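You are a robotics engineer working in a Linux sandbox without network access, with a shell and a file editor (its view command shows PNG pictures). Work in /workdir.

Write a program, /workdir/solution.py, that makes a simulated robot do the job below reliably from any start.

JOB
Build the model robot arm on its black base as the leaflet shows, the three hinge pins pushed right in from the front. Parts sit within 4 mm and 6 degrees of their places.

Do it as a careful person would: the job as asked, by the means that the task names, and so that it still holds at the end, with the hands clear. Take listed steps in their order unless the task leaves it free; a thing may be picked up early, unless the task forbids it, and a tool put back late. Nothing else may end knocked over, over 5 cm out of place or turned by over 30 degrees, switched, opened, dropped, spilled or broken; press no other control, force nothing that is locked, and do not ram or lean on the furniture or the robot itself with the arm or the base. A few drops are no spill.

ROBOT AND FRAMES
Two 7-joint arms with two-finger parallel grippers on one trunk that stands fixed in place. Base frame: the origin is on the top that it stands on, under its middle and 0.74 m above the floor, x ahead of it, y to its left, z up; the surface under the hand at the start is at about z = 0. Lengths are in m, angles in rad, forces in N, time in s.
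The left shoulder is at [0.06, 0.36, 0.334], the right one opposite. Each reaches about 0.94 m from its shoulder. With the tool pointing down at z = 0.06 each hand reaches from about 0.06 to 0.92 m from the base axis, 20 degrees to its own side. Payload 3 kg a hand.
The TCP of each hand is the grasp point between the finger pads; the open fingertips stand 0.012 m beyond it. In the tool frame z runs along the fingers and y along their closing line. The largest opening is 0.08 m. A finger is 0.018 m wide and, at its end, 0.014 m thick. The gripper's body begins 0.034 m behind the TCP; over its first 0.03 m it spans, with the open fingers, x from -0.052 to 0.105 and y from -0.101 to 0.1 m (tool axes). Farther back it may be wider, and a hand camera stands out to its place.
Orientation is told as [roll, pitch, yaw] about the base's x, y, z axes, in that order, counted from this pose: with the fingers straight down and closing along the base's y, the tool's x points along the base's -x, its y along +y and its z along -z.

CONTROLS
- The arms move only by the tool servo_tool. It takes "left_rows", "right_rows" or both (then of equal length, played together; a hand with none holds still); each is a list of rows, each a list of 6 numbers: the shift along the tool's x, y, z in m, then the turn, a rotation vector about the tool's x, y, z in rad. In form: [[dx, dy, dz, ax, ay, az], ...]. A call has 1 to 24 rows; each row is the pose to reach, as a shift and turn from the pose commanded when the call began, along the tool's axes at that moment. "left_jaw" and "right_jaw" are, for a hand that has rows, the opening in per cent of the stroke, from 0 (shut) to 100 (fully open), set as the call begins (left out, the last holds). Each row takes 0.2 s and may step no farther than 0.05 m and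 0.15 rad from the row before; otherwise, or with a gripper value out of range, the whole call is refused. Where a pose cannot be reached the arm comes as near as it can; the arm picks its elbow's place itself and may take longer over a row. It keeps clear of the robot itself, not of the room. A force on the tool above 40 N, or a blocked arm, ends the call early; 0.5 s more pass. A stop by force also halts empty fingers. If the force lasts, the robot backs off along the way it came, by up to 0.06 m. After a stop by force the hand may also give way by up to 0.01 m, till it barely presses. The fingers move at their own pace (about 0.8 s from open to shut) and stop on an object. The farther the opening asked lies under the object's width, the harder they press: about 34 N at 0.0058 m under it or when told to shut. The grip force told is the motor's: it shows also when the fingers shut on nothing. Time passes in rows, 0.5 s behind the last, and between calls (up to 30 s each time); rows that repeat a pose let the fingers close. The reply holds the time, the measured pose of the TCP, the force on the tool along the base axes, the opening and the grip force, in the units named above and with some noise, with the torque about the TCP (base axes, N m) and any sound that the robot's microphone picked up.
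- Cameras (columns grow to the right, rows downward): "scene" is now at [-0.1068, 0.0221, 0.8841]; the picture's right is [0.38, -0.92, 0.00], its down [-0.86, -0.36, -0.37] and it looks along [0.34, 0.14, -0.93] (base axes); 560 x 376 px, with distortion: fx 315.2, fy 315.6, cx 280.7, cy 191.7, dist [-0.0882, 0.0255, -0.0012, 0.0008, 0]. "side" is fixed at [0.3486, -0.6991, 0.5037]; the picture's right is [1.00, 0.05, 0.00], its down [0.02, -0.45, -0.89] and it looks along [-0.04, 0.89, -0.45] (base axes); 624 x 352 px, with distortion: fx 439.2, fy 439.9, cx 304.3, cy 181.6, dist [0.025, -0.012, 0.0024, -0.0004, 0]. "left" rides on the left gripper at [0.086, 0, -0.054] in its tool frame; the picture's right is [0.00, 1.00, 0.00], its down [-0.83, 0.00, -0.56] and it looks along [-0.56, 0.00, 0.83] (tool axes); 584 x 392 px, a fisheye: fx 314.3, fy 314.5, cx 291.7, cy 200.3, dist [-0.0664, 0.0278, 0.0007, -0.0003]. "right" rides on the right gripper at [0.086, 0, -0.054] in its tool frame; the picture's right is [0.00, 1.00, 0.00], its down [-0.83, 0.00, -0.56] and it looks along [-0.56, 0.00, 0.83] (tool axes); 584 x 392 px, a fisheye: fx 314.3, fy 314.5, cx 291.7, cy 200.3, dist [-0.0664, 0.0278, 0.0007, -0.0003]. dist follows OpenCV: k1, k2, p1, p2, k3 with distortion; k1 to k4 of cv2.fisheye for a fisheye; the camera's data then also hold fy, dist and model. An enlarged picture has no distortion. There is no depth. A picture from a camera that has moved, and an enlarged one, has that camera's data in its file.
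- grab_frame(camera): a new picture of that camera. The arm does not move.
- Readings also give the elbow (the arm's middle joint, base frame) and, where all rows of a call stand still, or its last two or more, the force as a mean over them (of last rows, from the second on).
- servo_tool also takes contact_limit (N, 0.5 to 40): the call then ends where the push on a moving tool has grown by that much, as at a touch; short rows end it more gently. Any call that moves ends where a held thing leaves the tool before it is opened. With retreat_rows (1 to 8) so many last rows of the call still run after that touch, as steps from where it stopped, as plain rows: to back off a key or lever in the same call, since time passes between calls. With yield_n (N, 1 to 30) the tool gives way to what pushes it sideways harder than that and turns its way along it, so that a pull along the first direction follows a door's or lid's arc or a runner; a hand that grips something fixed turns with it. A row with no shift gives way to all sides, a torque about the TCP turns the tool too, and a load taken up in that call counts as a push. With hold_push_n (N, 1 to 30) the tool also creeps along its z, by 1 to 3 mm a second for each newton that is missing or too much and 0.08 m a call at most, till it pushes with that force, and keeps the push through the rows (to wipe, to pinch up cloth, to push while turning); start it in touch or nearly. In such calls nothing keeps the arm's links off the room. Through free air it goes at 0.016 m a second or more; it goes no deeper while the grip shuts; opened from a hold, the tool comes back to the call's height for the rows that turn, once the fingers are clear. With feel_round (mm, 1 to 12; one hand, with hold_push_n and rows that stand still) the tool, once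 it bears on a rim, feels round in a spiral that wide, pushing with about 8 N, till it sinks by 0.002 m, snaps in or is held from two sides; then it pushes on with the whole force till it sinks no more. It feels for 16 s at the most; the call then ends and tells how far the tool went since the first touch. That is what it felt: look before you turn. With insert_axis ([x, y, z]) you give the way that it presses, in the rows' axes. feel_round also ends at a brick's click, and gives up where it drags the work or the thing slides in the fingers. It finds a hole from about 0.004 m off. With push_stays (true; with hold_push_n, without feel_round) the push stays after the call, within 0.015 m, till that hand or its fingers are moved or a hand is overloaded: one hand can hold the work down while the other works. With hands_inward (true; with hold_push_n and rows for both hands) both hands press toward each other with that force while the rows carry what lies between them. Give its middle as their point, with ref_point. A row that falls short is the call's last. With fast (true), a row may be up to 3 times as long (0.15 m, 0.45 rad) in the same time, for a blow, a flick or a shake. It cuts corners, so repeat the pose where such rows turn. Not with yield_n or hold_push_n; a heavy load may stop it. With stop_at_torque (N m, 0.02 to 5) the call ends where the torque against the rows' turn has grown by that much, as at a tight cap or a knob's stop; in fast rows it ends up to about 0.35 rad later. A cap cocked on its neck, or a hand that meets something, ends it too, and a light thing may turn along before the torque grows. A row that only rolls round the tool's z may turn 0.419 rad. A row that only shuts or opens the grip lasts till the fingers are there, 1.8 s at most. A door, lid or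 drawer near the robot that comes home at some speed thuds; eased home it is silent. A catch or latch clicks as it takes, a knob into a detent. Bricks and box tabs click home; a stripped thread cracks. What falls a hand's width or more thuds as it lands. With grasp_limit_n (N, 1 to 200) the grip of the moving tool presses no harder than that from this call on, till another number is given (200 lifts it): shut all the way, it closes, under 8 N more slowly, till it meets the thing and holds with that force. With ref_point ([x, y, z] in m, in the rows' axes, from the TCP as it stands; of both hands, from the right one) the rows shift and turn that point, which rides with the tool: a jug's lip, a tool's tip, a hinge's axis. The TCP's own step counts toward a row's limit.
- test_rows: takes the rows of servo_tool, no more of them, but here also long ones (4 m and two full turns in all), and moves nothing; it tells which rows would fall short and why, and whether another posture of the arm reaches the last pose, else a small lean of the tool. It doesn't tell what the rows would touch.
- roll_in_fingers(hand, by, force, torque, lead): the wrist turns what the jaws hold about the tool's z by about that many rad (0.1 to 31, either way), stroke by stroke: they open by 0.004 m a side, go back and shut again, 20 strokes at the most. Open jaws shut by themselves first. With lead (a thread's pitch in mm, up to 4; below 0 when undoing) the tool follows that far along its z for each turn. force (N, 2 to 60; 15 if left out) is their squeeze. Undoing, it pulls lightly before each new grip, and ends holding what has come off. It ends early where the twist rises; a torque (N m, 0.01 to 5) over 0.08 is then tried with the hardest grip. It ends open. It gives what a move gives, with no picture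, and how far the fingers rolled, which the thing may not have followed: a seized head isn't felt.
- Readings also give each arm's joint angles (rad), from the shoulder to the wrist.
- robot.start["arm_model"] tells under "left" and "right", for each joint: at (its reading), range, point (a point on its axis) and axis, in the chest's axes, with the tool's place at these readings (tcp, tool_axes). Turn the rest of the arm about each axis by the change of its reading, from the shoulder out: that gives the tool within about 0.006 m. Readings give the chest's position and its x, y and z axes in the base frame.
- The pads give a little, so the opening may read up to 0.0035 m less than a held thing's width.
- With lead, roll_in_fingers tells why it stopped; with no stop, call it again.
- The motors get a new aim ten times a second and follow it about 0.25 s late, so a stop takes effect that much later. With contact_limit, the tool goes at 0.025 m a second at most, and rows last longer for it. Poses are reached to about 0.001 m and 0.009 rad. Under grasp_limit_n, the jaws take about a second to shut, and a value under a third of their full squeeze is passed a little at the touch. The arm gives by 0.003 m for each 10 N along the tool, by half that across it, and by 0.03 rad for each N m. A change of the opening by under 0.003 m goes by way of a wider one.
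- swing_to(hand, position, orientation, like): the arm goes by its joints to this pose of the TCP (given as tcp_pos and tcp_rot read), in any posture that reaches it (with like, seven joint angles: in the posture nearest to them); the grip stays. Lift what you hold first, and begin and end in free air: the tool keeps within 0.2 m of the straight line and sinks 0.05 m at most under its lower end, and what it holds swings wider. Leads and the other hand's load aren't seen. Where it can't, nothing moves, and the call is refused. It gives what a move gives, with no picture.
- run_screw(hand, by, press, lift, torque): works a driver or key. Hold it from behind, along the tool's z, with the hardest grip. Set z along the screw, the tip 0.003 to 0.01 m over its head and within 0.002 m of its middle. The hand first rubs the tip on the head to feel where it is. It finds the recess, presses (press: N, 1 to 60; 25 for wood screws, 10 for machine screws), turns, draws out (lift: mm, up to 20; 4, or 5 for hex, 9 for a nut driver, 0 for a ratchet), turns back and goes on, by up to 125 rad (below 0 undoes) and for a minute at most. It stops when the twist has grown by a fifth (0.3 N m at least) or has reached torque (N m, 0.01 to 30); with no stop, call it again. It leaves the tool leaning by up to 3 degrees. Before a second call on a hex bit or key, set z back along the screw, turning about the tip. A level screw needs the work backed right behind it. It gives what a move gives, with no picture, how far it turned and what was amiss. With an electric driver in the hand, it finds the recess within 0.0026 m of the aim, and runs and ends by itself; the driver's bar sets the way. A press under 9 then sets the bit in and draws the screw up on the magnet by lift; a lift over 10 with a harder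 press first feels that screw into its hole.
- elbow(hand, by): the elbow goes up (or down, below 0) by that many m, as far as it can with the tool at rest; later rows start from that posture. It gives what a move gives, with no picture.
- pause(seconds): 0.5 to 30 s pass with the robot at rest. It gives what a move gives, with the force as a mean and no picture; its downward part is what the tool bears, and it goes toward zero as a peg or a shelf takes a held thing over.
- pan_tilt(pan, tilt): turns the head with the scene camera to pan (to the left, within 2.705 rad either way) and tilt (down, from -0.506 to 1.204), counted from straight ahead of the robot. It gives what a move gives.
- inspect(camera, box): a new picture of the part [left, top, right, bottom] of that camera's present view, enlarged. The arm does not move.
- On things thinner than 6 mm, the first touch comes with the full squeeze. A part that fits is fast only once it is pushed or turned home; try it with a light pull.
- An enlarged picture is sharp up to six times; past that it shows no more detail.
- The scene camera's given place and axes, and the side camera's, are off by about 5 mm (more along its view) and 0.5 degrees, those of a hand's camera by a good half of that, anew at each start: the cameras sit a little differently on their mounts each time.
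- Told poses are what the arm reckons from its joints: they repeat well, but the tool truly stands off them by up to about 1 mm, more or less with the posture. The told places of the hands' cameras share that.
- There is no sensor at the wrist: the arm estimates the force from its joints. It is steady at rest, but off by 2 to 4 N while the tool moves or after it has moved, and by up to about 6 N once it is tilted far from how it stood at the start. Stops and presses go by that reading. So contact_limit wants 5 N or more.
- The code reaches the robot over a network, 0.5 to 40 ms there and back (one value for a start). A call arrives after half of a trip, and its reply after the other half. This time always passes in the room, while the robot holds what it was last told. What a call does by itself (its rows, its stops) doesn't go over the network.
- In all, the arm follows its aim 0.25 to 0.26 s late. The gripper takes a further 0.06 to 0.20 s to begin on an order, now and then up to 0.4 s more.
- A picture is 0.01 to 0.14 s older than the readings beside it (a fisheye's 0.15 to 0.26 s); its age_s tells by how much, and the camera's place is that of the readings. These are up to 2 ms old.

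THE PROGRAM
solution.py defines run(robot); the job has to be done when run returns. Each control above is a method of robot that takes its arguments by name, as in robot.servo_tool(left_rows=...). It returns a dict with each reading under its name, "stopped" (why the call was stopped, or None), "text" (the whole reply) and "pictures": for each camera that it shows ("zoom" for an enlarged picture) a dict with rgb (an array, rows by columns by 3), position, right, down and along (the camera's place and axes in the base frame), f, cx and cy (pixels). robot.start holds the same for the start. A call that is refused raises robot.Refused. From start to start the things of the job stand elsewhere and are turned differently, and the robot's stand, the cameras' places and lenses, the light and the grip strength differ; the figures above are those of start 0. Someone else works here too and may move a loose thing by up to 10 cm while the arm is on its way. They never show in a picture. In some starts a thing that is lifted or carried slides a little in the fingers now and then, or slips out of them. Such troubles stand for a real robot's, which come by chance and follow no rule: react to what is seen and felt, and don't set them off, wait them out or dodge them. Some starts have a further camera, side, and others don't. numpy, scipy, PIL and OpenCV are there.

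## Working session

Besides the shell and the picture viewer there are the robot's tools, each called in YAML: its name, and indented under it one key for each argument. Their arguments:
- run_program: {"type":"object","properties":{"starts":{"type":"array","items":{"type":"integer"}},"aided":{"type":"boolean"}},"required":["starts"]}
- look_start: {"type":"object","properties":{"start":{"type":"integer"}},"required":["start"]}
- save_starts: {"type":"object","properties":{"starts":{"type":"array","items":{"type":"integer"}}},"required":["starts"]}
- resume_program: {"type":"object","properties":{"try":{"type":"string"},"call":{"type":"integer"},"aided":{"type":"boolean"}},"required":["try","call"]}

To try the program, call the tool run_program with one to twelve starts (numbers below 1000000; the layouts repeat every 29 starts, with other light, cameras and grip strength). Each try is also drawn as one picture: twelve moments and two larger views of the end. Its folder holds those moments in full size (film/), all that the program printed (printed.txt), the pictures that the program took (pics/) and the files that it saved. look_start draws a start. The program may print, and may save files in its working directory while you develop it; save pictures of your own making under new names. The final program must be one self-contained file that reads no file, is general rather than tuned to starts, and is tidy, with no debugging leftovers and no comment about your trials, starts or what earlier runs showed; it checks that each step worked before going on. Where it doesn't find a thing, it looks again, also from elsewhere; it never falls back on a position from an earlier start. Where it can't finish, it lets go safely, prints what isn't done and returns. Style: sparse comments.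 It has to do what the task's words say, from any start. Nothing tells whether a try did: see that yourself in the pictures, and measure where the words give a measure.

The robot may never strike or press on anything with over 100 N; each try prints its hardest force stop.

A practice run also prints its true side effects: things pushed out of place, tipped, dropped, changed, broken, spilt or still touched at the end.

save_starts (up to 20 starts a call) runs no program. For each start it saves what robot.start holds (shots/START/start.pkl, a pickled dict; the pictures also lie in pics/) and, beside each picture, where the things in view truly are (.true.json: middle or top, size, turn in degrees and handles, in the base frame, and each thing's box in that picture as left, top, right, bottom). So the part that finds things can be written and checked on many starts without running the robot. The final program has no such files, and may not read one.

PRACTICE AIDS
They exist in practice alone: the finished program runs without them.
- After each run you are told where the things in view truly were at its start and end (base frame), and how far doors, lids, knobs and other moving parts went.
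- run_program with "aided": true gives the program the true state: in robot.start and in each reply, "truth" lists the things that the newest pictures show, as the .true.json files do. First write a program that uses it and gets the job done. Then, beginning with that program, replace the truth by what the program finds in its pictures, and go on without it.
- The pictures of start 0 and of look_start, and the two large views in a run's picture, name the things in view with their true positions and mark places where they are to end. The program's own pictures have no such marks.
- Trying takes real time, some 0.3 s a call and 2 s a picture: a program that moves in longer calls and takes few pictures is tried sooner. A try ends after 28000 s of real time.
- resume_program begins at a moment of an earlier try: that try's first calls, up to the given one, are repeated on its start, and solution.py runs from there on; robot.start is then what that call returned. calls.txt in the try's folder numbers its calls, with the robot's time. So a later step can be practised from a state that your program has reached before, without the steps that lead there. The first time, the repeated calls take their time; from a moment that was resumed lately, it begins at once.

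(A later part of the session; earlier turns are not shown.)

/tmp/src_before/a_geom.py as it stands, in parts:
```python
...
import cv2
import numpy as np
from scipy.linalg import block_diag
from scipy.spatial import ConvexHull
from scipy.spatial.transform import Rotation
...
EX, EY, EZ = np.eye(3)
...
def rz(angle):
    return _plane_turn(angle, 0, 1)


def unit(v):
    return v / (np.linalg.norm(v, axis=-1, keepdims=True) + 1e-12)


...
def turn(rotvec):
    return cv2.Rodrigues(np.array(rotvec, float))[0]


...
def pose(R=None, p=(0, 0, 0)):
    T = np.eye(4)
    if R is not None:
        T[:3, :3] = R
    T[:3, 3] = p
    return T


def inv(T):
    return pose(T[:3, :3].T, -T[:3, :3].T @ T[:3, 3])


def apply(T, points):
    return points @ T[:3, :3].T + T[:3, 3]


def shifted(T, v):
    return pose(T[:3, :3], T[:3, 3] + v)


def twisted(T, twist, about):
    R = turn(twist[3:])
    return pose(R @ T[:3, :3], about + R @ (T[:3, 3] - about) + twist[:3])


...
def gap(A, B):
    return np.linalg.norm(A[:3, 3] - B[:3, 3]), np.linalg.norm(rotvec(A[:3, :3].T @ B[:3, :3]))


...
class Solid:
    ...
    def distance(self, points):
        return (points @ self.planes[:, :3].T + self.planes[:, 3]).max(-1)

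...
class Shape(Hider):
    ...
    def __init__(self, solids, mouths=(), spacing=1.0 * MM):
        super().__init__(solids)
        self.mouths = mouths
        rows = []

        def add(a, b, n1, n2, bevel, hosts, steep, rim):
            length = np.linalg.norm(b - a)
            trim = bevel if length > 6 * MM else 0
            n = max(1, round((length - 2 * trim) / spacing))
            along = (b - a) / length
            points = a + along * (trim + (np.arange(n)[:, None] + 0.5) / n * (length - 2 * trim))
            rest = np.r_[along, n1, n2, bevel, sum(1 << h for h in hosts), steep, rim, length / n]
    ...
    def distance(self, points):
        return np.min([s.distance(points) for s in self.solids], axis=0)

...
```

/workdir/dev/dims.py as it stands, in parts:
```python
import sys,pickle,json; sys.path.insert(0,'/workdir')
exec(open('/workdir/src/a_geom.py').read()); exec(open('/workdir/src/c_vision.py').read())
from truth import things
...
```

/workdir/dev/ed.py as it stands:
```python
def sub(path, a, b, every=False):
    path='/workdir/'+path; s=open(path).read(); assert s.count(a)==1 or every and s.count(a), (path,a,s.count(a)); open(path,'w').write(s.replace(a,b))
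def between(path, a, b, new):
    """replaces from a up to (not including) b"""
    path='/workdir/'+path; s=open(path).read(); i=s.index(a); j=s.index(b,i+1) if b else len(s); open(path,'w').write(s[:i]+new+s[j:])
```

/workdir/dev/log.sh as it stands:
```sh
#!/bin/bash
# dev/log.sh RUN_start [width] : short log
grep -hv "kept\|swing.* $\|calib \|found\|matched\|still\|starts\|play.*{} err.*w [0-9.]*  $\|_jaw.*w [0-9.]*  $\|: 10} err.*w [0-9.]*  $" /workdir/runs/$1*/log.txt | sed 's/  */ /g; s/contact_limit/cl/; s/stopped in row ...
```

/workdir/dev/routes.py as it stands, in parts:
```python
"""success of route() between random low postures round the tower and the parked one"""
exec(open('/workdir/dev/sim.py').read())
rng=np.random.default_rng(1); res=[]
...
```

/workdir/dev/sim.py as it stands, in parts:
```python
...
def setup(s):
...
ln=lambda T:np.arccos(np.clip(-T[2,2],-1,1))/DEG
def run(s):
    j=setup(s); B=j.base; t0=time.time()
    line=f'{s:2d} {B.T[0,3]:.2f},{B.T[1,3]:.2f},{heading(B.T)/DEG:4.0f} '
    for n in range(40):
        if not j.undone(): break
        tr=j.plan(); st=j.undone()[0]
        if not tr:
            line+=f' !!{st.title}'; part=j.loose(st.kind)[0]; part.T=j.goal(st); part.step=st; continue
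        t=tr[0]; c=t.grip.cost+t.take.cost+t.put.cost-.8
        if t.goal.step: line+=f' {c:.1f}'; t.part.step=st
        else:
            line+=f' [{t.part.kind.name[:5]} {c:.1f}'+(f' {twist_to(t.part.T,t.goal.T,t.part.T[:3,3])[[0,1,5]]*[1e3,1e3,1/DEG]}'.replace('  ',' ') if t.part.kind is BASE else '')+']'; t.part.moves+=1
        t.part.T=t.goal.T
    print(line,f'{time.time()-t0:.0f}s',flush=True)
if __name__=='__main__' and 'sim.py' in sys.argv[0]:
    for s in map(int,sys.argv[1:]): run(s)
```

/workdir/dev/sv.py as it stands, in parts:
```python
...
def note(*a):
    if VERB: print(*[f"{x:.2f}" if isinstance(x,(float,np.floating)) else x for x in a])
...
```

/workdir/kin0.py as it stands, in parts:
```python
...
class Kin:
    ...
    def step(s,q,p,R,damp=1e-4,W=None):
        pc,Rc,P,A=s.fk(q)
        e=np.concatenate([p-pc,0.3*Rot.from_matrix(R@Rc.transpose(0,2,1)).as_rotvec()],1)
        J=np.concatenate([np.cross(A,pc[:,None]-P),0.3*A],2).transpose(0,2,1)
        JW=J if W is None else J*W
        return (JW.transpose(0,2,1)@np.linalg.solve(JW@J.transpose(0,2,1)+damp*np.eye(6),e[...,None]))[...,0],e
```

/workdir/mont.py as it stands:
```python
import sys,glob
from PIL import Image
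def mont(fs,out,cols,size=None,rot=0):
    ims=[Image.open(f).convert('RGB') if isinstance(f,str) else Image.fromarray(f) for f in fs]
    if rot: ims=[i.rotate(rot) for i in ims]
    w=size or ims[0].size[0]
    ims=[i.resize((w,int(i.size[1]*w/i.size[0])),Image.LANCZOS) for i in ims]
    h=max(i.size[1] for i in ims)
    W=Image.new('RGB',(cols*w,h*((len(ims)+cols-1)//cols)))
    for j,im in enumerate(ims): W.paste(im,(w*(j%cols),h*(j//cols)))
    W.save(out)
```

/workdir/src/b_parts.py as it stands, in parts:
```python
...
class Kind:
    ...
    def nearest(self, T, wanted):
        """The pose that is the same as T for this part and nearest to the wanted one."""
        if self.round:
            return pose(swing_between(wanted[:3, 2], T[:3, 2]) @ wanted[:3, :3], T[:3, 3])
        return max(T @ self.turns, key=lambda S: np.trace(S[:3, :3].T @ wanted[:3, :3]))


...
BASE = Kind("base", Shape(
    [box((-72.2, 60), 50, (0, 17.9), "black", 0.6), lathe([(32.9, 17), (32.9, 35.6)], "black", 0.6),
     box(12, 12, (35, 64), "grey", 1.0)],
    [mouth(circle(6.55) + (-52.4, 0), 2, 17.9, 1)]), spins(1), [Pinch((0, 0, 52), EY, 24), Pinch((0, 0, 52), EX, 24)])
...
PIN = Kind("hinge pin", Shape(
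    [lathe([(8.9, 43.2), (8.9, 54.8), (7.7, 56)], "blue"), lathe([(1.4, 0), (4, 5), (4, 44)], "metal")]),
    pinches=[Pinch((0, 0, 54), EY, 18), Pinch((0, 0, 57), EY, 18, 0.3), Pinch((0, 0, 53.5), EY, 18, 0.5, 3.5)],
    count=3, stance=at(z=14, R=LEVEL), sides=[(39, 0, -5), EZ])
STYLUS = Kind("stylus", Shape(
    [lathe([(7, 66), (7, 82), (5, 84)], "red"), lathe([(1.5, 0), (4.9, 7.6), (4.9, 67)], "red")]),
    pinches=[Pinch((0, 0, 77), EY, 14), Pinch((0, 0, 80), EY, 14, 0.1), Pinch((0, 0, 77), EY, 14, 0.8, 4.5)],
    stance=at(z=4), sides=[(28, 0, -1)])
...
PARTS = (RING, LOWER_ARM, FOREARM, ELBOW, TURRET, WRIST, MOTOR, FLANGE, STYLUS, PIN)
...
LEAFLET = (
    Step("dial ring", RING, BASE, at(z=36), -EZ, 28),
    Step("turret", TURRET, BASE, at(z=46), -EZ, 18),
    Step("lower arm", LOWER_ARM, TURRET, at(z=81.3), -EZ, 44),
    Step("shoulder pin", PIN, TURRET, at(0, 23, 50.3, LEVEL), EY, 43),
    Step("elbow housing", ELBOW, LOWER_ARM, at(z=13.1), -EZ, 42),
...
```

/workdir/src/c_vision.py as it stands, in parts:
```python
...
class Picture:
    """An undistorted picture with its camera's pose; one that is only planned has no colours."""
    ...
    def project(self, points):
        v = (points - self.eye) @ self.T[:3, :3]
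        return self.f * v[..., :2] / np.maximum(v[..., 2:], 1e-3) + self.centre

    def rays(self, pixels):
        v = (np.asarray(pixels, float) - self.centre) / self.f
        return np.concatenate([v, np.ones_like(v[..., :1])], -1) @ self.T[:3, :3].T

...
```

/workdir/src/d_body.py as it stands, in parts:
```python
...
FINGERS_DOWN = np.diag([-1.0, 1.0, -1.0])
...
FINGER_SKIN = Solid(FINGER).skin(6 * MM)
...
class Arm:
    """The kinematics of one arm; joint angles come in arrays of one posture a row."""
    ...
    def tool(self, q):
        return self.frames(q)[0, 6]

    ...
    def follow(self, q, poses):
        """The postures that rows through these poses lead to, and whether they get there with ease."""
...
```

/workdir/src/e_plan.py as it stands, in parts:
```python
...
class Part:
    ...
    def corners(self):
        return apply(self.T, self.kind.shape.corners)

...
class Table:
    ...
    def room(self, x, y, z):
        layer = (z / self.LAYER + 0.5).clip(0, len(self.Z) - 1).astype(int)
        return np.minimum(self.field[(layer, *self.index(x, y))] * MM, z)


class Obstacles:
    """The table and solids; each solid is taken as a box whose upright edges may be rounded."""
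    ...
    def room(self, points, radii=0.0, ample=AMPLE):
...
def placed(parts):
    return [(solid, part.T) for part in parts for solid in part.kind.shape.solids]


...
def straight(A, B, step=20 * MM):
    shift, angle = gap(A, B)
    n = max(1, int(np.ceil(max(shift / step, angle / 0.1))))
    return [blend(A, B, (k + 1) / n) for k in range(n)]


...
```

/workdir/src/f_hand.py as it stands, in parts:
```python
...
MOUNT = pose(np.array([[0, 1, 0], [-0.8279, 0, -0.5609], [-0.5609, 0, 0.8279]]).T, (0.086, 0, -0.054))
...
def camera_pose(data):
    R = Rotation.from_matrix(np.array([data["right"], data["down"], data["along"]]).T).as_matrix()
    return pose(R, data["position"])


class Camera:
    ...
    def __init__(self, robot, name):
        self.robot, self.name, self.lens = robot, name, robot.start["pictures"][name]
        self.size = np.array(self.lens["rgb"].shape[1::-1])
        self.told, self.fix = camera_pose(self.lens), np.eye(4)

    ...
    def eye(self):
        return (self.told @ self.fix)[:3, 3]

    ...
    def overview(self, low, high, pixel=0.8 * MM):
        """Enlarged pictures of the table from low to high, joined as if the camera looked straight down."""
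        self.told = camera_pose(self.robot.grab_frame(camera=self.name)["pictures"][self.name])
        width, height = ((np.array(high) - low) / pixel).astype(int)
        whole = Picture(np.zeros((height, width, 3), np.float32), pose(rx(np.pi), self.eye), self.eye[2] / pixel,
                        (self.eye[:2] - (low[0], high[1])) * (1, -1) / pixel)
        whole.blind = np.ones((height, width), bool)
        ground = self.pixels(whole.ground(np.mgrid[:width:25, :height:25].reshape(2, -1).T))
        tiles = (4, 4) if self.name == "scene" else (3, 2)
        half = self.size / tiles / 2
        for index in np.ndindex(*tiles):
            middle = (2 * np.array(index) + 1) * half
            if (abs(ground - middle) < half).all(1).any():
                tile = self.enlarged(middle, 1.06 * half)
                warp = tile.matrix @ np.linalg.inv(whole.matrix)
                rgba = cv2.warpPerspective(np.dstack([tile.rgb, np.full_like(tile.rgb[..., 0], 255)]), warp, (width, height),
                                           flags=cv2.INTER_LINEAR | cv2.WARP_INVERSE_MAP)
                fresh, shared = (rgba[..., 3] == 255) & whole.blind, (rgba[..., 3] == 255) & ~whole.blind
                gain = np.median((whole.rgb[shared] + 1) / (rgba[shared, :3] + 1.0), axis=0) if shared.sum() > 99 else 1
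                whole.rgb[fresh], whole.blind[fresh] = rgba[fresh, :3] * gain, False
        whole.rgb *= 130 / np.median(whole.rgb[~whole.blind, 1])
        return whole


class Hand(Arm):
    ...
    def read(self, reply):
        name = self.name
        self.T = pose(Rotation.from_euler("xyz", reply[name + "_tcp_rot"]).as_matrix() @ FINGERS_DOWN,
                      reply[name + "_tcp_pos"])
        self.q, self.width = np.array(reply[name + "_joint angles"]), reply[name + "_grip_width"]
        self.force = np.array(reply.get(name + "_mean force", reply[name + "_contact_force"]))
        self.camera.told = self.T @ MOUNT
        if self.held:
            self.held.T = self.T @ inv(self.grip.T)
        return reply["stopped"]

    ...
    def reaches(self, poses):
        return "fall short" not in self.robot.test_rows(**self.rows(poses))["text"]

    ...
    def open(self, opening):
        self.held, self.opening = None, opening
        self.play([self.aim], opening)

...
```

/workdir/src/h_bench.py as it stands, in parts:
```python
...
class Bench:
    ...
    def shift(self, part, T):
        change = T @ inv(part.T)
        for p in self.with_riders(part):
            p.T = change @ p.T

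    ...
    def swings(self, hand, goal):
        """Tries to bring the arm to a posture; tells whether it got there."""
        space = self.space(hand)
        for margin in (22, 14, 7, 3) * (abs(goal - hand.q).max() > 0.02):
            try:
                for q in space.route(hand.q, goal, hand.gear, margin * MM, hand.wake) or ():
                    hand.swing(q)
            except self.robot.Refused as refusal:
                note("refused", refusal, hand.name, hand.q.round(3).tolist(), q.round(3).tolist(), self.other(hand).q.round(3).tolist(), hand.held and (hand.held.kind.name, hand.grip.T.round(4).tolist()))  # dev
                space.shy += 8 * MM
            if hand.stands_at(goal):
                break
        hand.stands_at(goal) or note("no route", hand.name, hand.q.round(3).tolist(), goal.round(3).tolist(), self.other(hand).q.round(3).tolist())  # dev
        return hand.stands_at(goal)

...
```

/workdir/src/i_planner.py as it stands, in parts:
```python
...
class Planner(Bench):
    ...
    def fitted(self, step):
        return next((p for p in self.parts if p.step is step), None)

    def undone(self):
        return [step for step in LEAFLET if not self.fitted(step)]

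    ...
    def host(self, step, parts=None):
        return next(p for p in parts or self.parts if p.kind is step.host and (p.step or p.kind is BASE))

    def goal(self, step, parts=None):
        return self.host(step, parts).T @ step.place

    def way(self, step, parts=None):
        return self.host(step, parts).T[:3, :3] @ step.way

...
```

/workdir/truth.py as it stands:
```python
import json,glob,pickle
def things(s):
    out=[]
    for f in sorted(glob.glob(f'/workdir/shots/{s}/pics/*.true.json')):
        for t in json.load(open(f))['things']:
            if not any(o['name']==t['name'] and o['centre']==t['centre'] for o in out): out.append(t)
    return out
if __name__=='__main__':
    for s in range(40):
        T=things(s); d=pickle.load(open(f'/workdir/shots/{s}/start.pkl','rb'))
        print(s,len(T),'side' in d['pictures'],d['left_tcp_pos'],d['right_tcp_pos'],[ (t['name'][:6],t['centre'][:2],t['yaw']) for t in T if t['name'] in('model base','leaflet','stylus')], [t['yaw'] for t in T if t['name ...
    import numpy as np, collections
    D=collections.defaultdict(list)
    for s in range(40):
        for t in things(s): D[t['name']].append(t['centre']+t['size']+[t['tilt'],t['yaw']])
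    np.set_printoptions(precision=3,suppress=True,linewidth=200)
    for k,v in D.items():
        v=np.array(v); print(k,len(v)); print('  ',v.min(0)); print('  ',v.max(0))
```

```bash
cd /workdir && cat dev/sv.py && cat > dev/mock.py <<'EOF'
"""a kinematic stand-in for the robot, with drawn pictures and troubles: mock.py START SEED TROUBLE"""
import sys,os
exec(open('/workdir/dev/sim.py').read().replace("'sim.py' in","'nosim' in").replace('def run(s)','def rehearse(s)'))
COL=dict(black=(35,34,33),grey=(130,125,122),teal=(70,112,110),blue=(65,90,132),yellow=(200,167,66),red=(170,72,59),white=(215,207,203),metal=(175,170,165))
SUN=unit(np.array([.35,.55,.8]))
class Mock:
    class Refused(Exception): pass
    def __init__(s,start,seed,trouble):
        j=setup(start); s.parts=j.parts; s.start=j.robot.start; s.rng=np.random.default_rng(seed); s.tr=trouble; s.j=j; s.t=0
        s.arm={n:Arm(s.start,n) for n in('left','right')}; s.q={n:np.array(s.start[n+'_joint angles']) for n in s.arm}
        s.aim={n:s.arm[n].tool(s.q[n]) for n in s.arm}; s.w={n:.08 for n in s.arm}; s.held={n:None for n in s.arm}; s.off={n:np.eye(4) for n in s.arm}
        s.scene=pose(np.array([[.2002,-.9798,0],[-.9021,-.1843,-.3901],[.3822,.0781,-.9208]]).T,(-.1017,.0119,.8856)); s.scene=camera_pose(dict(right=s.scene[:3,0],down=s.scene[:3,1],along=s.scene[:3,2],position=s.scene[:3,3]))
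        s.fix={n:pose(turn(s.rng.normal(0,.003,3)),s.rng.normal(0,.002,3)) for n in('left','right','scene')}; s.stuck={}
    def luck(s,p): return s.rng.random()<p*s.tr
    def T(s,n): return s.arm[n].tool(s.q[n])
    def reply(s,stopped=None,text=''):
        s.t+=1; r=dict(stopped=stopped,text=text,time=s.t,pictures={})
        for n in s.arm:
            T=s.T(n); r.update({n+'_tcp_pos':T[:3,3],n+'_tcp_rot':Rotation.from_matrix(T[:3,:3]@FINGERS_DOWN).as_euler('xyz'),n+'_joint angles':s.q[n],n+'_grip_width':s.w[n],n+'_contact_force':[0,0,0]})
        r['truth']=[dict(name=p.kind.name,centre=p.middle) for p in s.parts if p.kind in (BASE,*PARTS)]
        return r
    def carry(s,n):
        if s.held[n]: s.j.shift(s.held[n],s.T(n)@s.off[n])
    def free_spot(s,p,near,stance=0):
        obs=Obstacles(s.j.table,placed([o for o in s.parts if o is not p]))
        for k in range(300):
            T=shifted(pose(rz(s.rng.uniform(0,7)))@p.kind.stances[stance],np.r_[near[:2]+s.rng.normal(0,.05,2),0])
            c=apply(T,p.kind.shape.corners); T[2,3]-=c[:,2].min(); c[:,2]=.016
            if obs.room(c).min()>.012 and c[:,0].min()>.1: return T
        return p.T
    def seat_of(s,p):
        for st in s.j.undone():
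            if st.kind is p.kind and any(o.kind is st.host and(o.step or o.kind is BASE) for o in s.parts):
                G=s.j.goal(st); d=p.kind.nearest(p.T,G)[:3,3]-G[:3,3]; w=s.j.way(st); side=np.linalg.norm(d-w*(d@w))
                if side<.012 and -d@w<st.depth+.003: return st,-d@w,side
        return None,None,None
    def jaw(s,n,v):
        T=s.T(n); p=s.held[n]
        if p and v>s.w[n]:
            s.held[n]=None; st,short,side=s.seat_of(p)
            if st and short<st.depth-.003:
                left=short if st.level else 0
                if st.level and s.luck(.3): left=s.rng.uniform(.002,.012)
                p.T=shifted(p.kind.nearest(s.j.goal(st),p.T),-s.j.way(st)*max(left,0)); p.step=st; note('MOCK fitted',st.title,left,side)
                for o in s.parts:
                    if o.step and o.kind is PIN and s.luck(.03): o.T=shifted(o.T,-s.j.way(o.step)*.007); note('MOCK pin slid')
            else:
                low=p.corners[:,2].min(); note('MOCK let go',p.kind.name,low)
                if low>.012: p.T=s.free_spot(p,p.middle)
                else: p.T=shifted(p.T,-min(low,.003)*EZ)
        if s.held[n]: return
        if v<s.w[n]:
            line=np.array([(x,y,z) for x in(-.006,0,.006) for z in(-.002,.004,.01) for y in np.arange(-.04,.04,.0005) if abs(y)<s.w[n]/2])
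            for p in s.parts:
                inside=p.kind.shape.distance(apply(inv(p.T)@T,line))<0
                if inside.any() and np.ptp(line[inside,1])>v and p.kind in(BASE,*PARTS):
                    y=line[inside,1]; s.w[n]=np.ptp(y); s.held[n]=p; p.step=None; s.off[n]=shifted(inv(T)@p.T,-(y.min()+y.max())/2*EY); s.carry(n); return
        s.w[n]=v
    def servo_tool(s,contact_limit=None,**a):
        n='left' if 'left_rows' in a else 'right'; rows=np.array(a[n+'_rows']); assert 1<=len(rows)<=24
        poses=[s.aim[n]@pose(turn(r[3:]),r[:3]) for r in rows]
        if any(np.greater(gap(A,B),(.05,.15)).any() for A,B in zip([s.aim[n]]+poses,poses)): raise s.Refused('step')
        if n+'_jaw' in a: s.jaw(n,a[n+'_jaw']*.0008)
        for P in poses:
            for Q in straight(s.T(n),P,.001):
                q=s.arm[n].follow(s.q[n],[Q,Q])[0][0,-1]; old=s.q[n]; p=s.held[n]; was=p and s.seat_of(p)[1]; z=p and p.corners[:,2].min(); s.q[n]=q; s.carry(n); hit=False
                if p:
                    st,short,side=s.seat_of(p)
                    if st and was is not None and short<was:
                        if was>st.depth and s.luck(.04): s.stuck[st]=s.rng.uniform(0,st.depth)
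                        hit=short<-.0005 or(side>.0015 and short<st.depth) or short<s.stuck.get(st,-1)
                        if hit: s.stuck.pop(st,0); note('MOCK hit',short,side)
                    hit=hit or p.corners[:,2].min()<min(-.001,z-1e-4) and p.kind is not STYLUS
                elif s.w[n]<.002:
                    tips=apply(s.T(n),FINGER_SKIN)
                    for o in s.parts:
                        if o.step and o.step.level and o.kind.shape.distance(apply(inv(o.T),tips)).min()<0 and (Q[:3,3]-s.arm[n].tool(old)[:3,3])@s.j.way(o.step)>0:
                            w=s.j.way(o.step)
                            while (s.j.goal(o.step)[:3,3]-o.T[:3,3])@w<.0003 and s.j.host(o.step).step and s.j.host(o.step).step.level and s.j.way(s.j.host(o.step).step)@w>.9: o=s.j.host(o.step)
                            left=(s.j.goal(o.step)[:3,3]-o.T[:3,3])@w; hit=left<.0003; s.j.shift(o,shifted(o.T,w*min(left,.001)))
                if hit: s.q[n]=old; s.carry(n); s.aim[n]=s.T(n); return s.reply('touch')
        s.aim[n]=poses[-1]; return s.reply()
    def test_rows(s,**a): return dict(text='fall short' if s.luck(.02) else 'fine',stopped=None)
    def pause(s,seconds): return s.reply()
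    def pan_tilt(s,pan,tilt): return s.reply()
    def swing_to(s,hand,position,orientation,like):
        n=hand
        if s.luck(.02): raise s.Refused('no')
        s.q[n]=np.array(like); s.aim[n]=s.T(n); p=s.held[n]
        if p and p.kind is not BASE:
            if s.luck(.08): s.off[n]=twisted(s.off[n],np.r_[s.rng.normal(0,.002),0,s.rng.normal(0,.002),0,s.rng.normal(0,.12),0],np.zeros(3)); note('MOCK slid')
            if s.luck(.03):
                s.held[n]=None; s.w[n]=0; p.T=s.free_spot(p,p.middle,s.rng.integers(len(p.kind.stances))); note('MOCK dropped',p.kind.name,p.middle)
        elif not p:
            for o in s.parts:
                if o.kind in PARTS and not o.step and o not in s.held.values() and np.linalg.norm(o.middle-position)<.1 and s.luck(.06):
                    o.T=s.free_spot(o,o.middle,int(o.kind in(PIN,STYLUS))); note('MOCK moved',o.kind.name)
        s.carry(n); return s.reply()
    def data(s,c):
        T=s.scene if c=='scene' else s.T(c)@MOUNT
        return T,dict(position=T[:3,3],right=T[:3,0],down=T[:3,1],along=T[:3,2])
    def grab_frame(s,camera): return dict(pictures={camera:s.data(camera)[1]})
    def inspect(s,camera,box):
        L=s.start['pictures'][camera]; T,d=s.data(camera); l,t,r,b=box; assert r>l and b>t and l>=0 and t>=0 and r<=L['rgb'].shape[1] and b<=L['rgb'].shape[0]
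        K=np.array([[L['f'],0,L['cx']],[0,L['f'],L['cy']],[0,0,1]]); uv=np.array([[(l,t),(r,t),(l,b),(r,b)]],float)
        v=(cv2.fisheye.undistortPoints if L.get('model')=='fisheye' else cv2.undistortPoints)(uv,K,np.array(L['dist'])).reshape(-1,2)
        f=500/np.ptp(v,axis=0).max(); W,H=(np.ptp(v,axis=0)*f).astype(int); c=-v.min(0)*f
        P=Picture(np.zeros((H,W,3)),T@s.fix[camera],f,c); rays=P.rays(np.mgrid[:H,:W][::-1].transpose(1,2,0)).astype(np.float32)
        g=P.eye+rays*(-P.eye[2]/np.minimum(rays[...,2:],-1e-3)); top=(g[...,0]<.785)&(g[...,0]>-.15)&(abs(g[...,1]-.1)<.95)
        rgb=np.where(top[...,None],np.float32((170,135,100)),np.float32((150,150,150))); depth=np.full((H,W),9,np.float32)
        for p in s.parts:
            for k,so in enumerate(p.kind.shape.solids):
                cs=apply(p.T,so.corners)
                if ((cs-P.eye)@P.T[:3,2]).min()<.01: continue
                uv=P.project(cs)
                if (uv.max(0)<0).any() or (uv.min(0)>(W,H)).any(): continue
                m=np.zeros((H,W),np.uint8); cv2.fillConvexPoly(m,cv2.convexHull(np.round(uv.clip(-2e4,2e4)*16).astype(np.int32)),1,shift=4); i=np.nonzero(m)
                if not len(i[0]): continue
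                N=so.planes[:,:3]@p.T[:3,:3].T; D=so.planes[:,3]+N@(P.eye-p.T[:3,3]); N,D=N[D>0].astype(np.float32),D[D>0].astype(np.float32)
                if not len(D): continue
                tt=D/np.maximum(-rays[i]@N.T,1e-3); face=tt.argmax(1); tt=tt.max(1); col=np.outer(.72+.3*N[face]@SUN,COL[so.colour])
                for out,nrm,hosts,_ in p.kind.shape.mouths:
                    if k in hosts and np.ndim(nrm)==1:
                        m[:]=0; cv2.fillConvexPoly(m,cv2.convexHull(np.round(P.project(apply(p.T,out)).clip(-2e4,2e4)*16).astype(np.int32)),1,shift=4)
                        col[(m[i]>0)&(N[face]@(p.T[:3,:3]@nrm)>.99)]*=.55
                near=tt<depth[i]; i=(i[0][near],i[1][near]); depth[i]=tt[near]; rgb[i]=col[near]
        rgb=cv2.GaussianBlur(rgb,(0,0),.8)+s.rng.normal(0,1,(H,W,1))
        return dict(pictures=dict(zoom=dict(d,rgb=rgb.clip(0,255).astype(np.uint8),f=f,cx=c[0],cy=c[1])))
if __name__=='__main__' and 'mock.py' in sys.argv[0]:
    a,b,c=int(sys.argv[1]),int(sys.argv[2]),float(sys.argv[3]); d=f'/workdir/runs/m{a}_{b}'; os.system(f'rm -rf {d}; mkdir {d}'); os.chdir(d)
    m=Mock(a,b,c); run(m)
    print(a,b,'truth:',[st.title for st in LEAFLET if not m.j.fitted(st) or gap(st.kind.nearest(m.j.fitted(st).T,m.j.goal(st)),m.j.goal(st))[0]>.004],f'{time.process_time():.0f}s')
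EOF
python - <<'EOF'
exec(open('/workdir/dev/ed.py').read())
sub('src/h_bench.py',"for margin in (22, 14, 7, 3) * (abs(goal - hand.q).max() > 0.02):","for margin in (22, 14, 7, 3) if abs(goal - hand.q).max() > 0.02 else ():")
sub('src/a_geom.py',"        self.mouths = mouths\n","        self.mouths = mouths  # dev\n")
EOF
export OMP_NUM_THREADS=1 OPENBLAS_NUM_THREADS=1; python build.py dev; (timeout 560 python dev/mock.py 1 0 0 2>&1 | tail -12) & (timeout 560 python dev/mock.py 3 1 1 2>&1 | tail -12); wait
```

```text
exec(open('/workdir/dev/base.py').read())
def survey(s):
    d=pickle.load(open(sorted(glob.glob(f'/workdir/runs/02[23]_start{s}/survey.pkl'))[-1],'rb')); out=[]
    for p in d['pics']:
        rgb=cv2.imdecode(p['rgb'],1); P=Picture(rgb,p['T'],p['f'],p['centre']); P.blind=np.unpackbits(p['blind'])[:rgb.shape[0]*rgb.shape[1]].reshape(rgb.shape[:2])>0
        P.name,P.q=p['name'],p['q']; out.append(P)
    return d['start'],out
def note(*a):
    if VERB: print(*[f"{x:.2f}" if isinstance(x,(float,np.floating)) else x for x in a])
VERB=0
class FakeCam:
    def __init__(s,name,T): s.name,s.told,s.fix=name,T,np.eye(4)
def overview(st,P):
    arms=[Arm(st,n) for n in('left','right')]; balls=[np.array(MAST)[:-7]*MM]; solids=[]
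    for a,q in zip(arms,P.q):
        own=a.name==P.name
        balls.append(a.filled(q,hand_balls(.08,a.side)[:0 if own else None],0))
        if own: solids=[apply(a.tool(q),s.corners) for s in hand_shape(.08).solids]
    return Overview(FakeCam(P.name,P.T),P,np.vstack(balls),solids)
def err(part,truth):
    c=[t for t in truth if t.kind is part.kind]
    if not c: return 0,0
    t=min(c,key=lambda t:np.linalg.norm(t.middle-part.middle))
    return np.linalg.norm(t.middle-part.middle)*1e3,gap(part.kind.nearest(part.T,t.T),t.T)[1]/DEG
def map_image(h,parts):
    im=cv2.applyColorMap((np.sqrt(np.minimum(h,.5)/.5)*255).astype(np.uint8),cv2.COLORMAP_TURBO)
    for so,T in placed(parts): fill(im,np.c_[Table.index(*apply(T,so.corners).T[:2])][:,::-1].astype(float),(255,255,255))
    return im[::-1,::-1]
2606 lines
Traceback (most recent call last):
  File "/workdir/dev/mock.py", line 131, in <module>
    m=Mock(a,b,c); run(m)
                   ~~~^^^
  File "/workdir/src/k_job.py", line 77, in run
    robot = Recorder(robot)  # dev
            ^^^^^^^^
NameError: name 'Recorder' is not defined
Traceback (most recent call last):
  File "/workdir/dev/mock.py", line 131, in <module>
    m=Mock(a,b,c); run(m)
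                   ~~~^^^
  File "/workdir/src/k_job.py", line 77, in run
    robot = Recorder(robot)  # dev
            ^^^^^^^^
NameError: name 'Recorder' is not defined
```

```bash
cd /workdir && cat dev/base.py | head -30; sed -i "s|^COL=dict|exec(open('/workdir/dev/hooks.py').read())\nCOL=dict|" dev/mock.py
export OMP_NUM_THREADS=1 OPENBLAS_NUM_THREADS=1; (timeout 560 python dev/mock.py 1 0 0 2>&1 | tail -12) & (timeout 560 python dev/mock.py 3 1 1 2>&1 | tail -12); wait
```

```text
import sys,glob,pickle,json,time; sys.path.insert(0,'/workdir')
for _f in sorted(glob.glob('/workdir/src/*.py')): exec(compile(open(_f).read(),_f,'exec'))
LAST=[]
from truth import things
from mont import mont
np.set_printoptions(precision=3,suppress=True,linewidth=200)
NAMES={k.name:k for k in KIT}; NAMES['model base']=BASE
def from_truth(t):
    k=NAMES[t['name']]; R=rz(t['yaw']*DEG)@rx(t['tilt']*DEG)
    return Part(k,pose(R,t['centre'])@pose(None,-k.shape.middle))
def true_parts(ts): return [from_truth(t) for t in ts if t['name'] in NAMES]
def paint(h,T,x,y,z):
    p=apply(inv(T),Table.CELLS); m=(p[...,0]>x[0])&(p[...,0]<x[1])&(p[...,1]>y[0])&(p[...,1]<y[1]); h[m]=np.maximum(h,z(p) if callable(z) else z)[m]
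def true_table(ts):
    h=np.zeros(Table.CELLS.shape[:2])
    for t in ts:
        T=pose(rz(t['yaw']*DEG),t['centre'][:2]+[0])
        if t['name']=='leaflet': paint(h,T,(-.21,.21),(-.1,.1),lambda p:np.minimum((p[...,1]+.1)*1.7+.01,.27))
        if t['name']=='stylus': paint(h,T,(-.255,.015),(-.02,.02),.02)
    h[Table.CELLS[...,0]>0.82]=1
    return Table(h)
Not done: shoulder pin
Not done: elbow housing
Not done: elbow pin
Not done: base motor
Not done: shelf motor
Not done: top motor
Not done: forearm
Not done: wrist housing
Not done: wrist pin
Not done: tool flange
Not done: stylus
1 0 truth: ['dial ring', 'turret', 'lower arm', 'shoulder pin', 'elbow housing', 'elbow pin', 'base motor', 'shelf motor', 'top motor', 'forearm', 'wrist housing', 'wrist pin', 'tool flange', 'stylus'] 65s
    s.held[n]=None; s.w[n]=0; p.T=s.free_spot(p,p.middle,s.rng.integers(len(p.kind.stances))); note('MOCK dropped',p.kind.name,p.middle)
                                  ~~~~~~~~~~~^^^^^^^^^^^^^^^^^^^^^^^^^^^^^^^^^^^^^^^^^^^^^^^^
  File "/workdir/dev/mock.py", line 30, in free_spot
    if obs.room(c).min()>.012 and c[:,0].min()>.1: return T
       ~~~~~~~~^^^
  File "/workdir/src/e_plan.py", line 68, in room
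    room = self.table.room(*xyz) if self.table else np.full(xyz.shape[1], reach)
           ~~~~~~~~~~~~~~~^^^^^^
  File "/workdir/src/e_plan.py", line 51, in room
    return np.minimum(self.field[(layer, *self.index(x, y))] * MM, z)
                      ~~~~~~~~~~^^^^^^^^^^^^^^^^^^^^^^^^^^^^
IndexError: index -9223372036854775808 is out of bounds for axis 1 with size 310
```

```bash
cd /workdir && dev/log.sh m1_0 150 | head -40; echo; dev/log.sh m3_1 150 | tail -12
```

```text
 9/0.1 calibrated [-5.7 1.2 -0.4 -0.8 3.3 6.3] [[ 0.1 -0.9 1.1 0.5 0.1 -1.9] [-2.9 -1.1 0.5 3.8 5.0 -3.9]] sd [0.1 0.1 0.3 0.7 0.6 2.4 0.4 0.3 0.5 1.4
 18/0.3 survey 1 3 lacking []
 19/0.3 vantage right 0.187
 19/0.3 spot 0.647 270 [-1.3 0.0 0.2 1.7 -0.5 0.5]
 19/0.3 twins [(0.7, 1.0), (0.43, 0.03), (0.45, 0.03), (0.55, 0.04)]
 30/0.5 trouble 0.000 dial ring
 30/0.5 plan dial ring 12.000 0.149 1
 30/0.5 plan turret 12.000 -0.022 1
 30/0.5 plan lower arm 12.000 1.740 1
 31/0.5 plan shoulder pin 12.000 1.225 1
 31/0.5 plan elbow housing 12.000 -0.077 1
 33/0.6 plan elbow pin 12.000 2.176 1
 34/0.6 plan base motor 12.000 1.220 1
 34/0.6 plan shelf motor 12.000 -0.631 1
 34/0.6 plan top motor 12.000 0.446 1
 34/0.6 plan forearm 12.000 -0.260 1
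 34/0.6 plan wrist housing 12.000 1.057 1
 36/0.6 plan wrist pin 12.000 1.596 1
 36/0.6 plan tool flange 12.000 0.303 1
 36/0.6 plan stylus 12.000 -0.187 1
 36/0.6 plan dial ring 12.000 0.149 1
 36/0.6 STEP dial ring | dial ring right fit [ 0.1 0.0 -0.9] [-0.1 -0.0 -0.9] skew 0.000 [ 0.3 -0.0 0.0]
 36/0.6 spot 1.000 376 [-0.2 2.4 -0.4 3.2 -0.8 0.9]
 36/0.6 spot 1.000 376 [ 0.1 0.0 -0.2 1.0 -0.4 0.9]
 37/0.6 play right 8 {} err [ 0.0 0.1 -32. 0. -0. -0. ] F [0 0 0] w 0.059 touch 
 37/0.6 MISHAP the right hand did not get through: touch
 40/0.7 survey 2 1 lacking []
 40/0.7 STEP dial ring | dial ring right fit [-0.1 -0.0 -0.9] [-0.1 -0.0 -0.9] skew 0.000 [ 0.3 -0.0 0.0]
 41/0.7 align [(0.23, 148)] held [ 8.0 -0.4 0.7 5.6 503.5 -3.7] host [] wrong [-9.63e+30 7.66e+30 2.53e+31]
 41/0.7 MISHAP the dial ring or its seat does not look as it should
 42/0.7 survey 3 1 lacking []
 42/0.7 STEP dial ring | dial ring right fit [ 0.0 -0.1 -0.9] [ 0.0 -0.1 -0.9] skew 0.000 [ 0.3 -0.0 0.0]
 43/0.7 align [(0.26, 145)] held [ -4.0 -0.0 3.3 -5.1 489.2 5.3] host [] wrong [-1.89e+123 -2.37e+123 6.17e+123]
 43/0.7 MISHAP the dial ring or its seat does not look as it should
 44/0.7 survey 4 1 lacking []
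 45/0.8 STEP dial ring | dial ring right fit [-0.0 0.1 -0.9] [-0.0 0.1 -0.9] skew 0.000 [ 0.3 -0.0 0.0]
 45/0.8 align [(0.27, 187)] held [ 7.0 0.0 0.3 -30.5 584.7 15.7] host [] wrong [nan nan nan]
 45/0.8 MISHAP the dial ring or its seat does not look as it should
 47/0.8 survey 5 1 lacking []
 47/0.8 STEP dial ring | dial ring right fit [ 0.1 0.0 -0.9] [ 0.1 0.0 -0.9] skew 0.000 [ 0.3 -0.0 0.0]

 71/1.2 survey 3 1 lacking []
 71/1.2 STEP dial ring | dial ring left fit [ 0.0 0.1 -0.9] [ 0.0 0.1 -0.9] skew 0.000 [0.2 0.0 0.0]
 71/1.2 align [(0.21, 255)] held [ -7.0 0.3 -0.3 -11.8 582.5 0.2] host [] wrong [-2.58e+306 -inf 1.81e+306]
 71/1.2 MISHAP the dial ring or its seat does not look as it should
 73/1.2 survey 4 1 lacking []
 73/1.2 STEP dial ring | dial ring left fit [ 0.1 -0.0 -0.9] [ 0.1 -0.0 -0.9] skew 0.000 [0.2 0.0 0.0]
 74/1.2 align [(0.12, 231)] held [ -1.7 -0.1 -10.8 -0.7 -496.4 1.1] host [] wrong [nan nan nan]
 74/1.2 MISHAP the dial ring or its seat does not look as it should
 75/1.3 survey 5 1 lacking []
 75/1.3 STEP dial ring | dial ring left fit [-0.0 -0.1 -0.9] [-0.0 -0.1 -0.9] skew 0.000 [0.2 0.0 0.0]
 76/1.3 align [(0.16, 270)] held [ -4.6 0.1 1.1 -2.1 -500.1 0.3] host [] wrong [nan nan nan]
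 76/1.3 MISHAP the dial ring or its seat does not look as it should
```

```bash
cd /workdir && python - <<'EOF'
exec(open('/workdir/dev/ed.py').read())
sub('src/a_geom.py','''def inv(T):
    return pose(T[:3, :3].T, -T[:3, :3].T @ T[:3, 3])


''','')
sub('src/a_geom.py','import numpy as np\n','import numpy as np\nfrom numpy.linalg import inv, norm\n')
import glob
for f in glob.glob('src/*.py'):
    s=open(f).read(); open(f,'w').write(s.replace('np.linalg.inv(','inv(').replace('np.linalg.norm(','norm('))
EOF
grep -n "\bnorm\b *=" src/*.py; export OMP_NUM_THREADS=1 OPENBLAS_NUM_THREADS=1; (timeout 560 python dev/mock.py 1 0 0 2>&1 | tail -12) & (timeout 560 python dev/mock.py 3 1 1 2>&1 | tail -12); wait
```

```text
Trying again: no way to fit the elbow housing
Not done: elbow housing
Not done: elbow pin
Not done: base motor
Not done: shelf motor
Not done: top motor
Not done: forearm
Not done: wrist housing
Not done: wrist pin
Not done: tool flange
Not done: stylus
1 0 truth: ['elbow pin', 'base motor', 'shelf motor', 'top motor', 'forearm', 'wrist housing', 'wrist pin', 'tool flange', 'stylus'] 172s
```

```bash
cd /workdir; pgrep -af mock.py; dev/log.sh m1_0 150 | grep -v "plan " | sed -n 6,70p; echo; dev/log.sh m3_1 150 | grep "STEP\|MISHAP\|MOCK\|UNFIT\|PRESS" | tail -30
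```

```text
 30/0.5 trouble 0.000 dial ring
 35/0.6 STEP dial ring | dial ring right fit [ 0.1 0.0 -0.9] [-0.1 -0.0 -0.9] skew 0.000 [ 0.3 -0.0 0.0]
 36/0.6 spot 1.000 376 [-0.2 2.3 -0.3 3.3 -1.2 -2.4]
 36/0.6 spot 1.000 376 [ 0.1 0.0 -0.2 1.3 -0.5 1.1]
 37/0.6 align [(0.99, 357)] held [-0.0 -0.1 0.2 -1.0 2.1 0.5] host [] wrong [-0. 0. 0.]
 37/0.6 align [(0.98, 349), (0.88, 270)] held [ 0.2 -0.1 -0.1 -1.1 0.3 -0.3] host [-0.0 -0.0 -0.0 -1.7 3.5 0.4] wrong [-0.3 -0.1 0.3]
 38/0.6 vantage left 1.899
 38/0.6 align [(0.99, 594), (0.92, 618)] held [ 0.2 -0.1 -0.1 -0.7 0.5 -0.9] host [-0.0 -0.0 -0.0 -0.9 4.2 0.3] wrong [-0.3 -0.1 0.3]
 39/0.6 doubt 0.480
 39/0.6 MOCK hit -0.001 0.001
 39/0.6 play right 13 {'cl': 5} err [ 0. -0. 0.8 -0. 0. -0. ] F [0 0 0] w 0.059 touch 
 39/0.6 short -0.679 given 0.000 push 0.000 wrong [-0.3 -0.1 0.3]
 39/0.6 MOCK fitted dial ring 0 0.001
 39/0.7 check dial ring [(0.98, 540), (0.93, 666)] doubt 0.518 rel [-0.0 -0.0 -0.1 0.7 -2.9 -6.5] wrong [-0.1 -0. 0.2]
 39/0.7 STEP turret | turret right fit [ 0.1 0.1 -0.9] [-0.1 -0.0 -0.9] skew 0.000 [ 0.3 -0.0 0.0]
 40/0.7 spot 1.000 301 [-1.2 1.5 0.0 -0.6 0.7 0.6]
 40/0.7 spot 0.997 310 [ 0.0 0.0 -0.2 0.4 0.2 -1.4]
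 40/0.7 align [(0.96, 293)] held [-0.1 -0.1 0.3 -1.1 -0.0 -1.8] host [] wrong [0.1 0. 0.1]
 41/0.7 align [(0.95, 292), (0.92, 236)] held [ 0.1 -0.0 0. 0.2 1.9 -0.9] host [-0.2 -0.0 0.1 -0.0 0.3 -0.1] wrong [-0.1 -0.1 0.6]
 42/0.7 vantage left 1.811
 42/0.7 align [(0.92, 541), (0.9, 517)] held [ 0.1 -0.1 -0.1 1.5 0.1 -1.3] host [-0.2 0.0 0.1 -1.4 -0.0 -0.5 ] wrong [-0.2 -0. 0.4]
 42/0.7 doubt 0.432
 42/0.7 MOCK hit -0.001 0.000
 42/0.7 play right 9 {'cl': 5} err [ 0. -0. 0.8 0. -0. 0. ] F [0 0 0] w 0.040 touch 
 42/0.7 short -0.685 given 0.000 push 0.000 wrong [-0.2 -0. 0.4]
 42/0.7 MOCK fitted turret 0 0.000
 43/0.7 check turret [(0.94, 657), (0.92, 507)] doubt 0.481 rel [-0.0 -0.0 -0.1 -0.4 -2.6 -0.3] wrong [-0.3 -0.1 0.2]
 43/0.7 STEP lower arm | lower arm left fit [-0. 0. -1.] [ 0.1 -0.9 -0. ] skew 0.000 [ 0.3 -0.0 0.1]
 44/0.7 spot 0.955 250 [-0.0 1.0 -0.3 -3.6 -1.0 2.2 ]
 44/0.7 spot 0.955 250 [ 0.0 0.1 -0.2 -2.0 -0.1 -0.1]
 44/0.8 align [(0.94, 153)] held [-0.1 0.1 0.1 3.0 -1.6 0.2] host [] wrong [ 0.1 -0. 0. ]
 45/0.8 align [(0.94, 147), (0.0, 0)] held [-0.0 0.0 0.0 1.5 -0.6 -0.0] host [ 0. 0. 0. 0. -0. 0.] wrong [0.4 0.1 0.3]
 46/0.8 vantage right 2.394
 46/0.8 align [(0.93, 350), (0.95, 179)] held [-0.0 0.0 0.0 2.3 -0.7 0.9] host [-0.1 -0.0 0.0 1.8 -3.5 -2.1] wrong [0.2 0.1 0.4]
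 47/0.8 vantage right 1.600
 48/0.8 align [(0.95, 592), (0.94, 494)] held [-0.0 0.0 0.0 1.6 -0.1 2.5] host [-0.2 -0.0 0.1 1.4 -3.3 -2.4] wrong [0. 0.1 0.5]
 48/0.8 doubt 0.441
 48/0.8 MOCK hit -0.001 0.000
 48/0.8 play left 20 {'cl': 5} err [ 0. -0. 0.8 0. 0. 0. ] F [0 0 0] w 0.036 touch 
 48/0.8 short -0.700 given 0.000 push 0.000 wrong [0. 0.1 0.5]
 48/0.8 MOCK fitted lower arm 0 0.000
 49/0.8 check lower arm [(0.96, 351), (0.94, 591)] doubt 1.061 rel [ 0.0 0.4 -0.5 3.0 -0.8 -1.4] wrong [-0. 0.5 0.6]
 52/0.9 vantage right 1.910
 53/0.9 check lower arm [(0.95, 529), (0.94, 898)] doubt 0.562 rel [-0.0 0.1 -0.5 0.2 0.2 0.5 ] wrong [-0.1 0.2 0.5]
 53/0.9 STEP shoulder pin | hinge pin left fit [ 0.2 0.0 -0.9] [-0.6 -0.3 -0.6] skew 0.000 [ 0.3 -0. 0.1 ]
 54/0.9 spot 0.984 147 [-0.3 -1.1 -0.6 -0. 0.0 -4.5]
 54/0.9 spot 0.955 146 [-0.0 -0.0 -0.3 -0.0 0.2 -0. ]
 54/0.9 align [(0.98, 146)] held [-0.0 0.0 0.3 0.0 6.6 -0.2] host [] wrong [ 0.1 -0. 0.1]
 55/0.9 align [(0.98, 144), (0.94, 225)] held [ 0.0 0.0 -0.0 0.2 1.4 -0.8 ] host [ 0.1 0.5 -0.7 5.7 -0.2 1.4] wrong [ 0.2 0.3 -0. ]
 56/0.9 vantage right 1.892
 56/1.0 align [(0.97, 281), (0.95, 463)] held [ 0.1 0.0 -0.1 0.2 -1.0 -0.6] host [ 0.0 0.4 -0.8 4.4 -0.5 1.3] wrong [ 0.1 0.3 -0.1]
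 56/1.0 doubt 0.463
 56/1.0 play left 7 {'cl': 5} err [ 0. 0. 0. 0. 0. -0.] F [0 0 0] w 0.017 
 57/1.0 align [(0.95, 177), (0.98, 479)] held [ 0. -0.0 -0.0 0.1 -0.4 0.4 ] host [-0.1 -0.0 0.0 -1.8 1.1 1.5] wrong [-0. 0.3 -0.1]
 57/1.0 short 28.489 given -0.011 push 0.000 wrong [-0. 0.3 -0.1]
 57/1.0 play left 7 {'cl': 5} err [-0. -0. 0. -0. 0. -0.] F [0 0 0] w 0.017 
 57/1.0 align [(0.93, 73), (0.98, 495)] held [-0.1 0.0 0. -0.3 1.3 1.4] host [-0.0 0. -0.0 -2.9 -1.2 -1.9] wrong [ 0. 0.2 -0.1]
 57/1.0 short 11.533 given -0.053 push 0.000 wrong [ 0. 0.2 -0.1]
 57/1.0 MOCK hit -0.001 0.000
 57/1.0 play left 6 {'cl': 5} err [-0.1 1.4 0.0 -0. -0. -0. ] F [0 0 0] w 0.017 touch 
 57/1.0 align [(0.96, 24), (0.98, 527)] held [-0.2 -0.0 -0.1 0.1 2.0 -0.3] host [-0.0 -0.1 0.0 1.9 0.8 1.5] wrong [-0.1 -0.2 -0.2]
 57/1.0 short 0.378 given 0.141 push 0.000 wrong [-0.1 -0.2 -0.2]
 57/1.0 MOCK fitted shoulder pin 0.000 0.000
 59/1.0 check shoulder pin [(0.93, 115), (0.99, 510)] doubt 0.800 rel [-0.0 -0.1 0.2 3.3 0. 1.3] wrong [-0. 0. -0.1]
 59/1.0 STEP elbow housing | elbow housing left fit [ 0.0 0. -1. ] [-0. 0. -1.] skew 0.000 [ 0.3 -0. 0.1]

 75/1.3 MOCK hit -0.001 0.000
 75/1.3 MOCK fitted turret 0 0.000
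 75/1.3 STEP lower arm | lower arm left fit [-0.6 -0.1 -0.7] [-0.7 0.0 -0.6] skew 0.000 [0.2 0.0 0.1]
 78/1.3 MOCK hit -0.001 0.000
 78/1.3 MOCK fitted lower arm 0 0.000
 79/1.3 STEP shoulder pin | hinge pin left fit [ 0.2 -0.1 -0.9] [ 0.3 0.6 -0.6] skew 0.000 [0.2 0.0 0.1 ]
 80/1.4 MOCK slid
 83/1.4 MOCK let go hinge pin 0.088
 86/1.5 MISHAP the hinge pin is not where it should be
 94/1.6 STEP shoulder pin | elbow housing right aside [-0.1 0.0 -0.9] [ 0. -0.1 -0.9] skew 0.000 [ 0.6 -0.2 0.0]
 95/1.6 MOCK let go elbow housing -0.000
 97/1.6 STEP shoulder pin | hinge pin right fit [ 0.2 -0.0 -0.9] [ 0.3 0.4 -0.8] skew 0.000 [0.2 0.0 0.1 ]
109/1.9 MOCK let go hinge pin 0.088
113/1.9 MISHAP the hinge pin is not where it should be
115/2.0 STEP shoulder pin | hinge pin left fit [ 0.2 0.1 -0.9] [ 0.3 0.6 -0.6] skew 0.000 [0.2 0.0 0.1 ]
115/2.0 MOCK moved forearm
117/2.0 STEP shoulder pin | hinge pin left fit [ 0.3 0.6 -0.6] [ 0.3 0.6 -0.6] skew 0.000 [0.2 0.0 0.1 ]
120/2.0 MOCK let go hinge pin 0.088
123/2.1 MISHAP the hinge pin is not where it should be
139/2.4 STEP shoulder pin | axis motor right aside [-0.1 0.2 -0.9] [ 0.1 0.2 -0.9] skew 0.000 [0.4 0.3 0.0]
140/2.4 MOCK dropped axis motor [ 0.2 -0.0 0.0]
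140/2.4 MISHAP the axis motor has left the fingers
160/2.7 STEP shoulder pin | hinge pin right fit [-0.1 0.3 -0.9] [ 0.3 0.4 -0.8] skew 0.000 [0.2 0.0 0.1 ]
165/2.8 MOCK slid
178/3.0 STEP shoulder pin | hinge pin right aside [ 0.1 0.2 -0.9] [ 0.1 0.2 -0.9] skew 0.000 [0.4 0.3 0.0]
179/3.0 MOCK let go hinge pin -0.001
267/4.5 MISHAP no way to fit the shoulder pin
352/5.9 MISHAP no way to fit the shoulder pin
435/7.3 MISHAP no way to fit the shoulder pin
518/8.7 MISHAP no way to fit the shoulder pin
```

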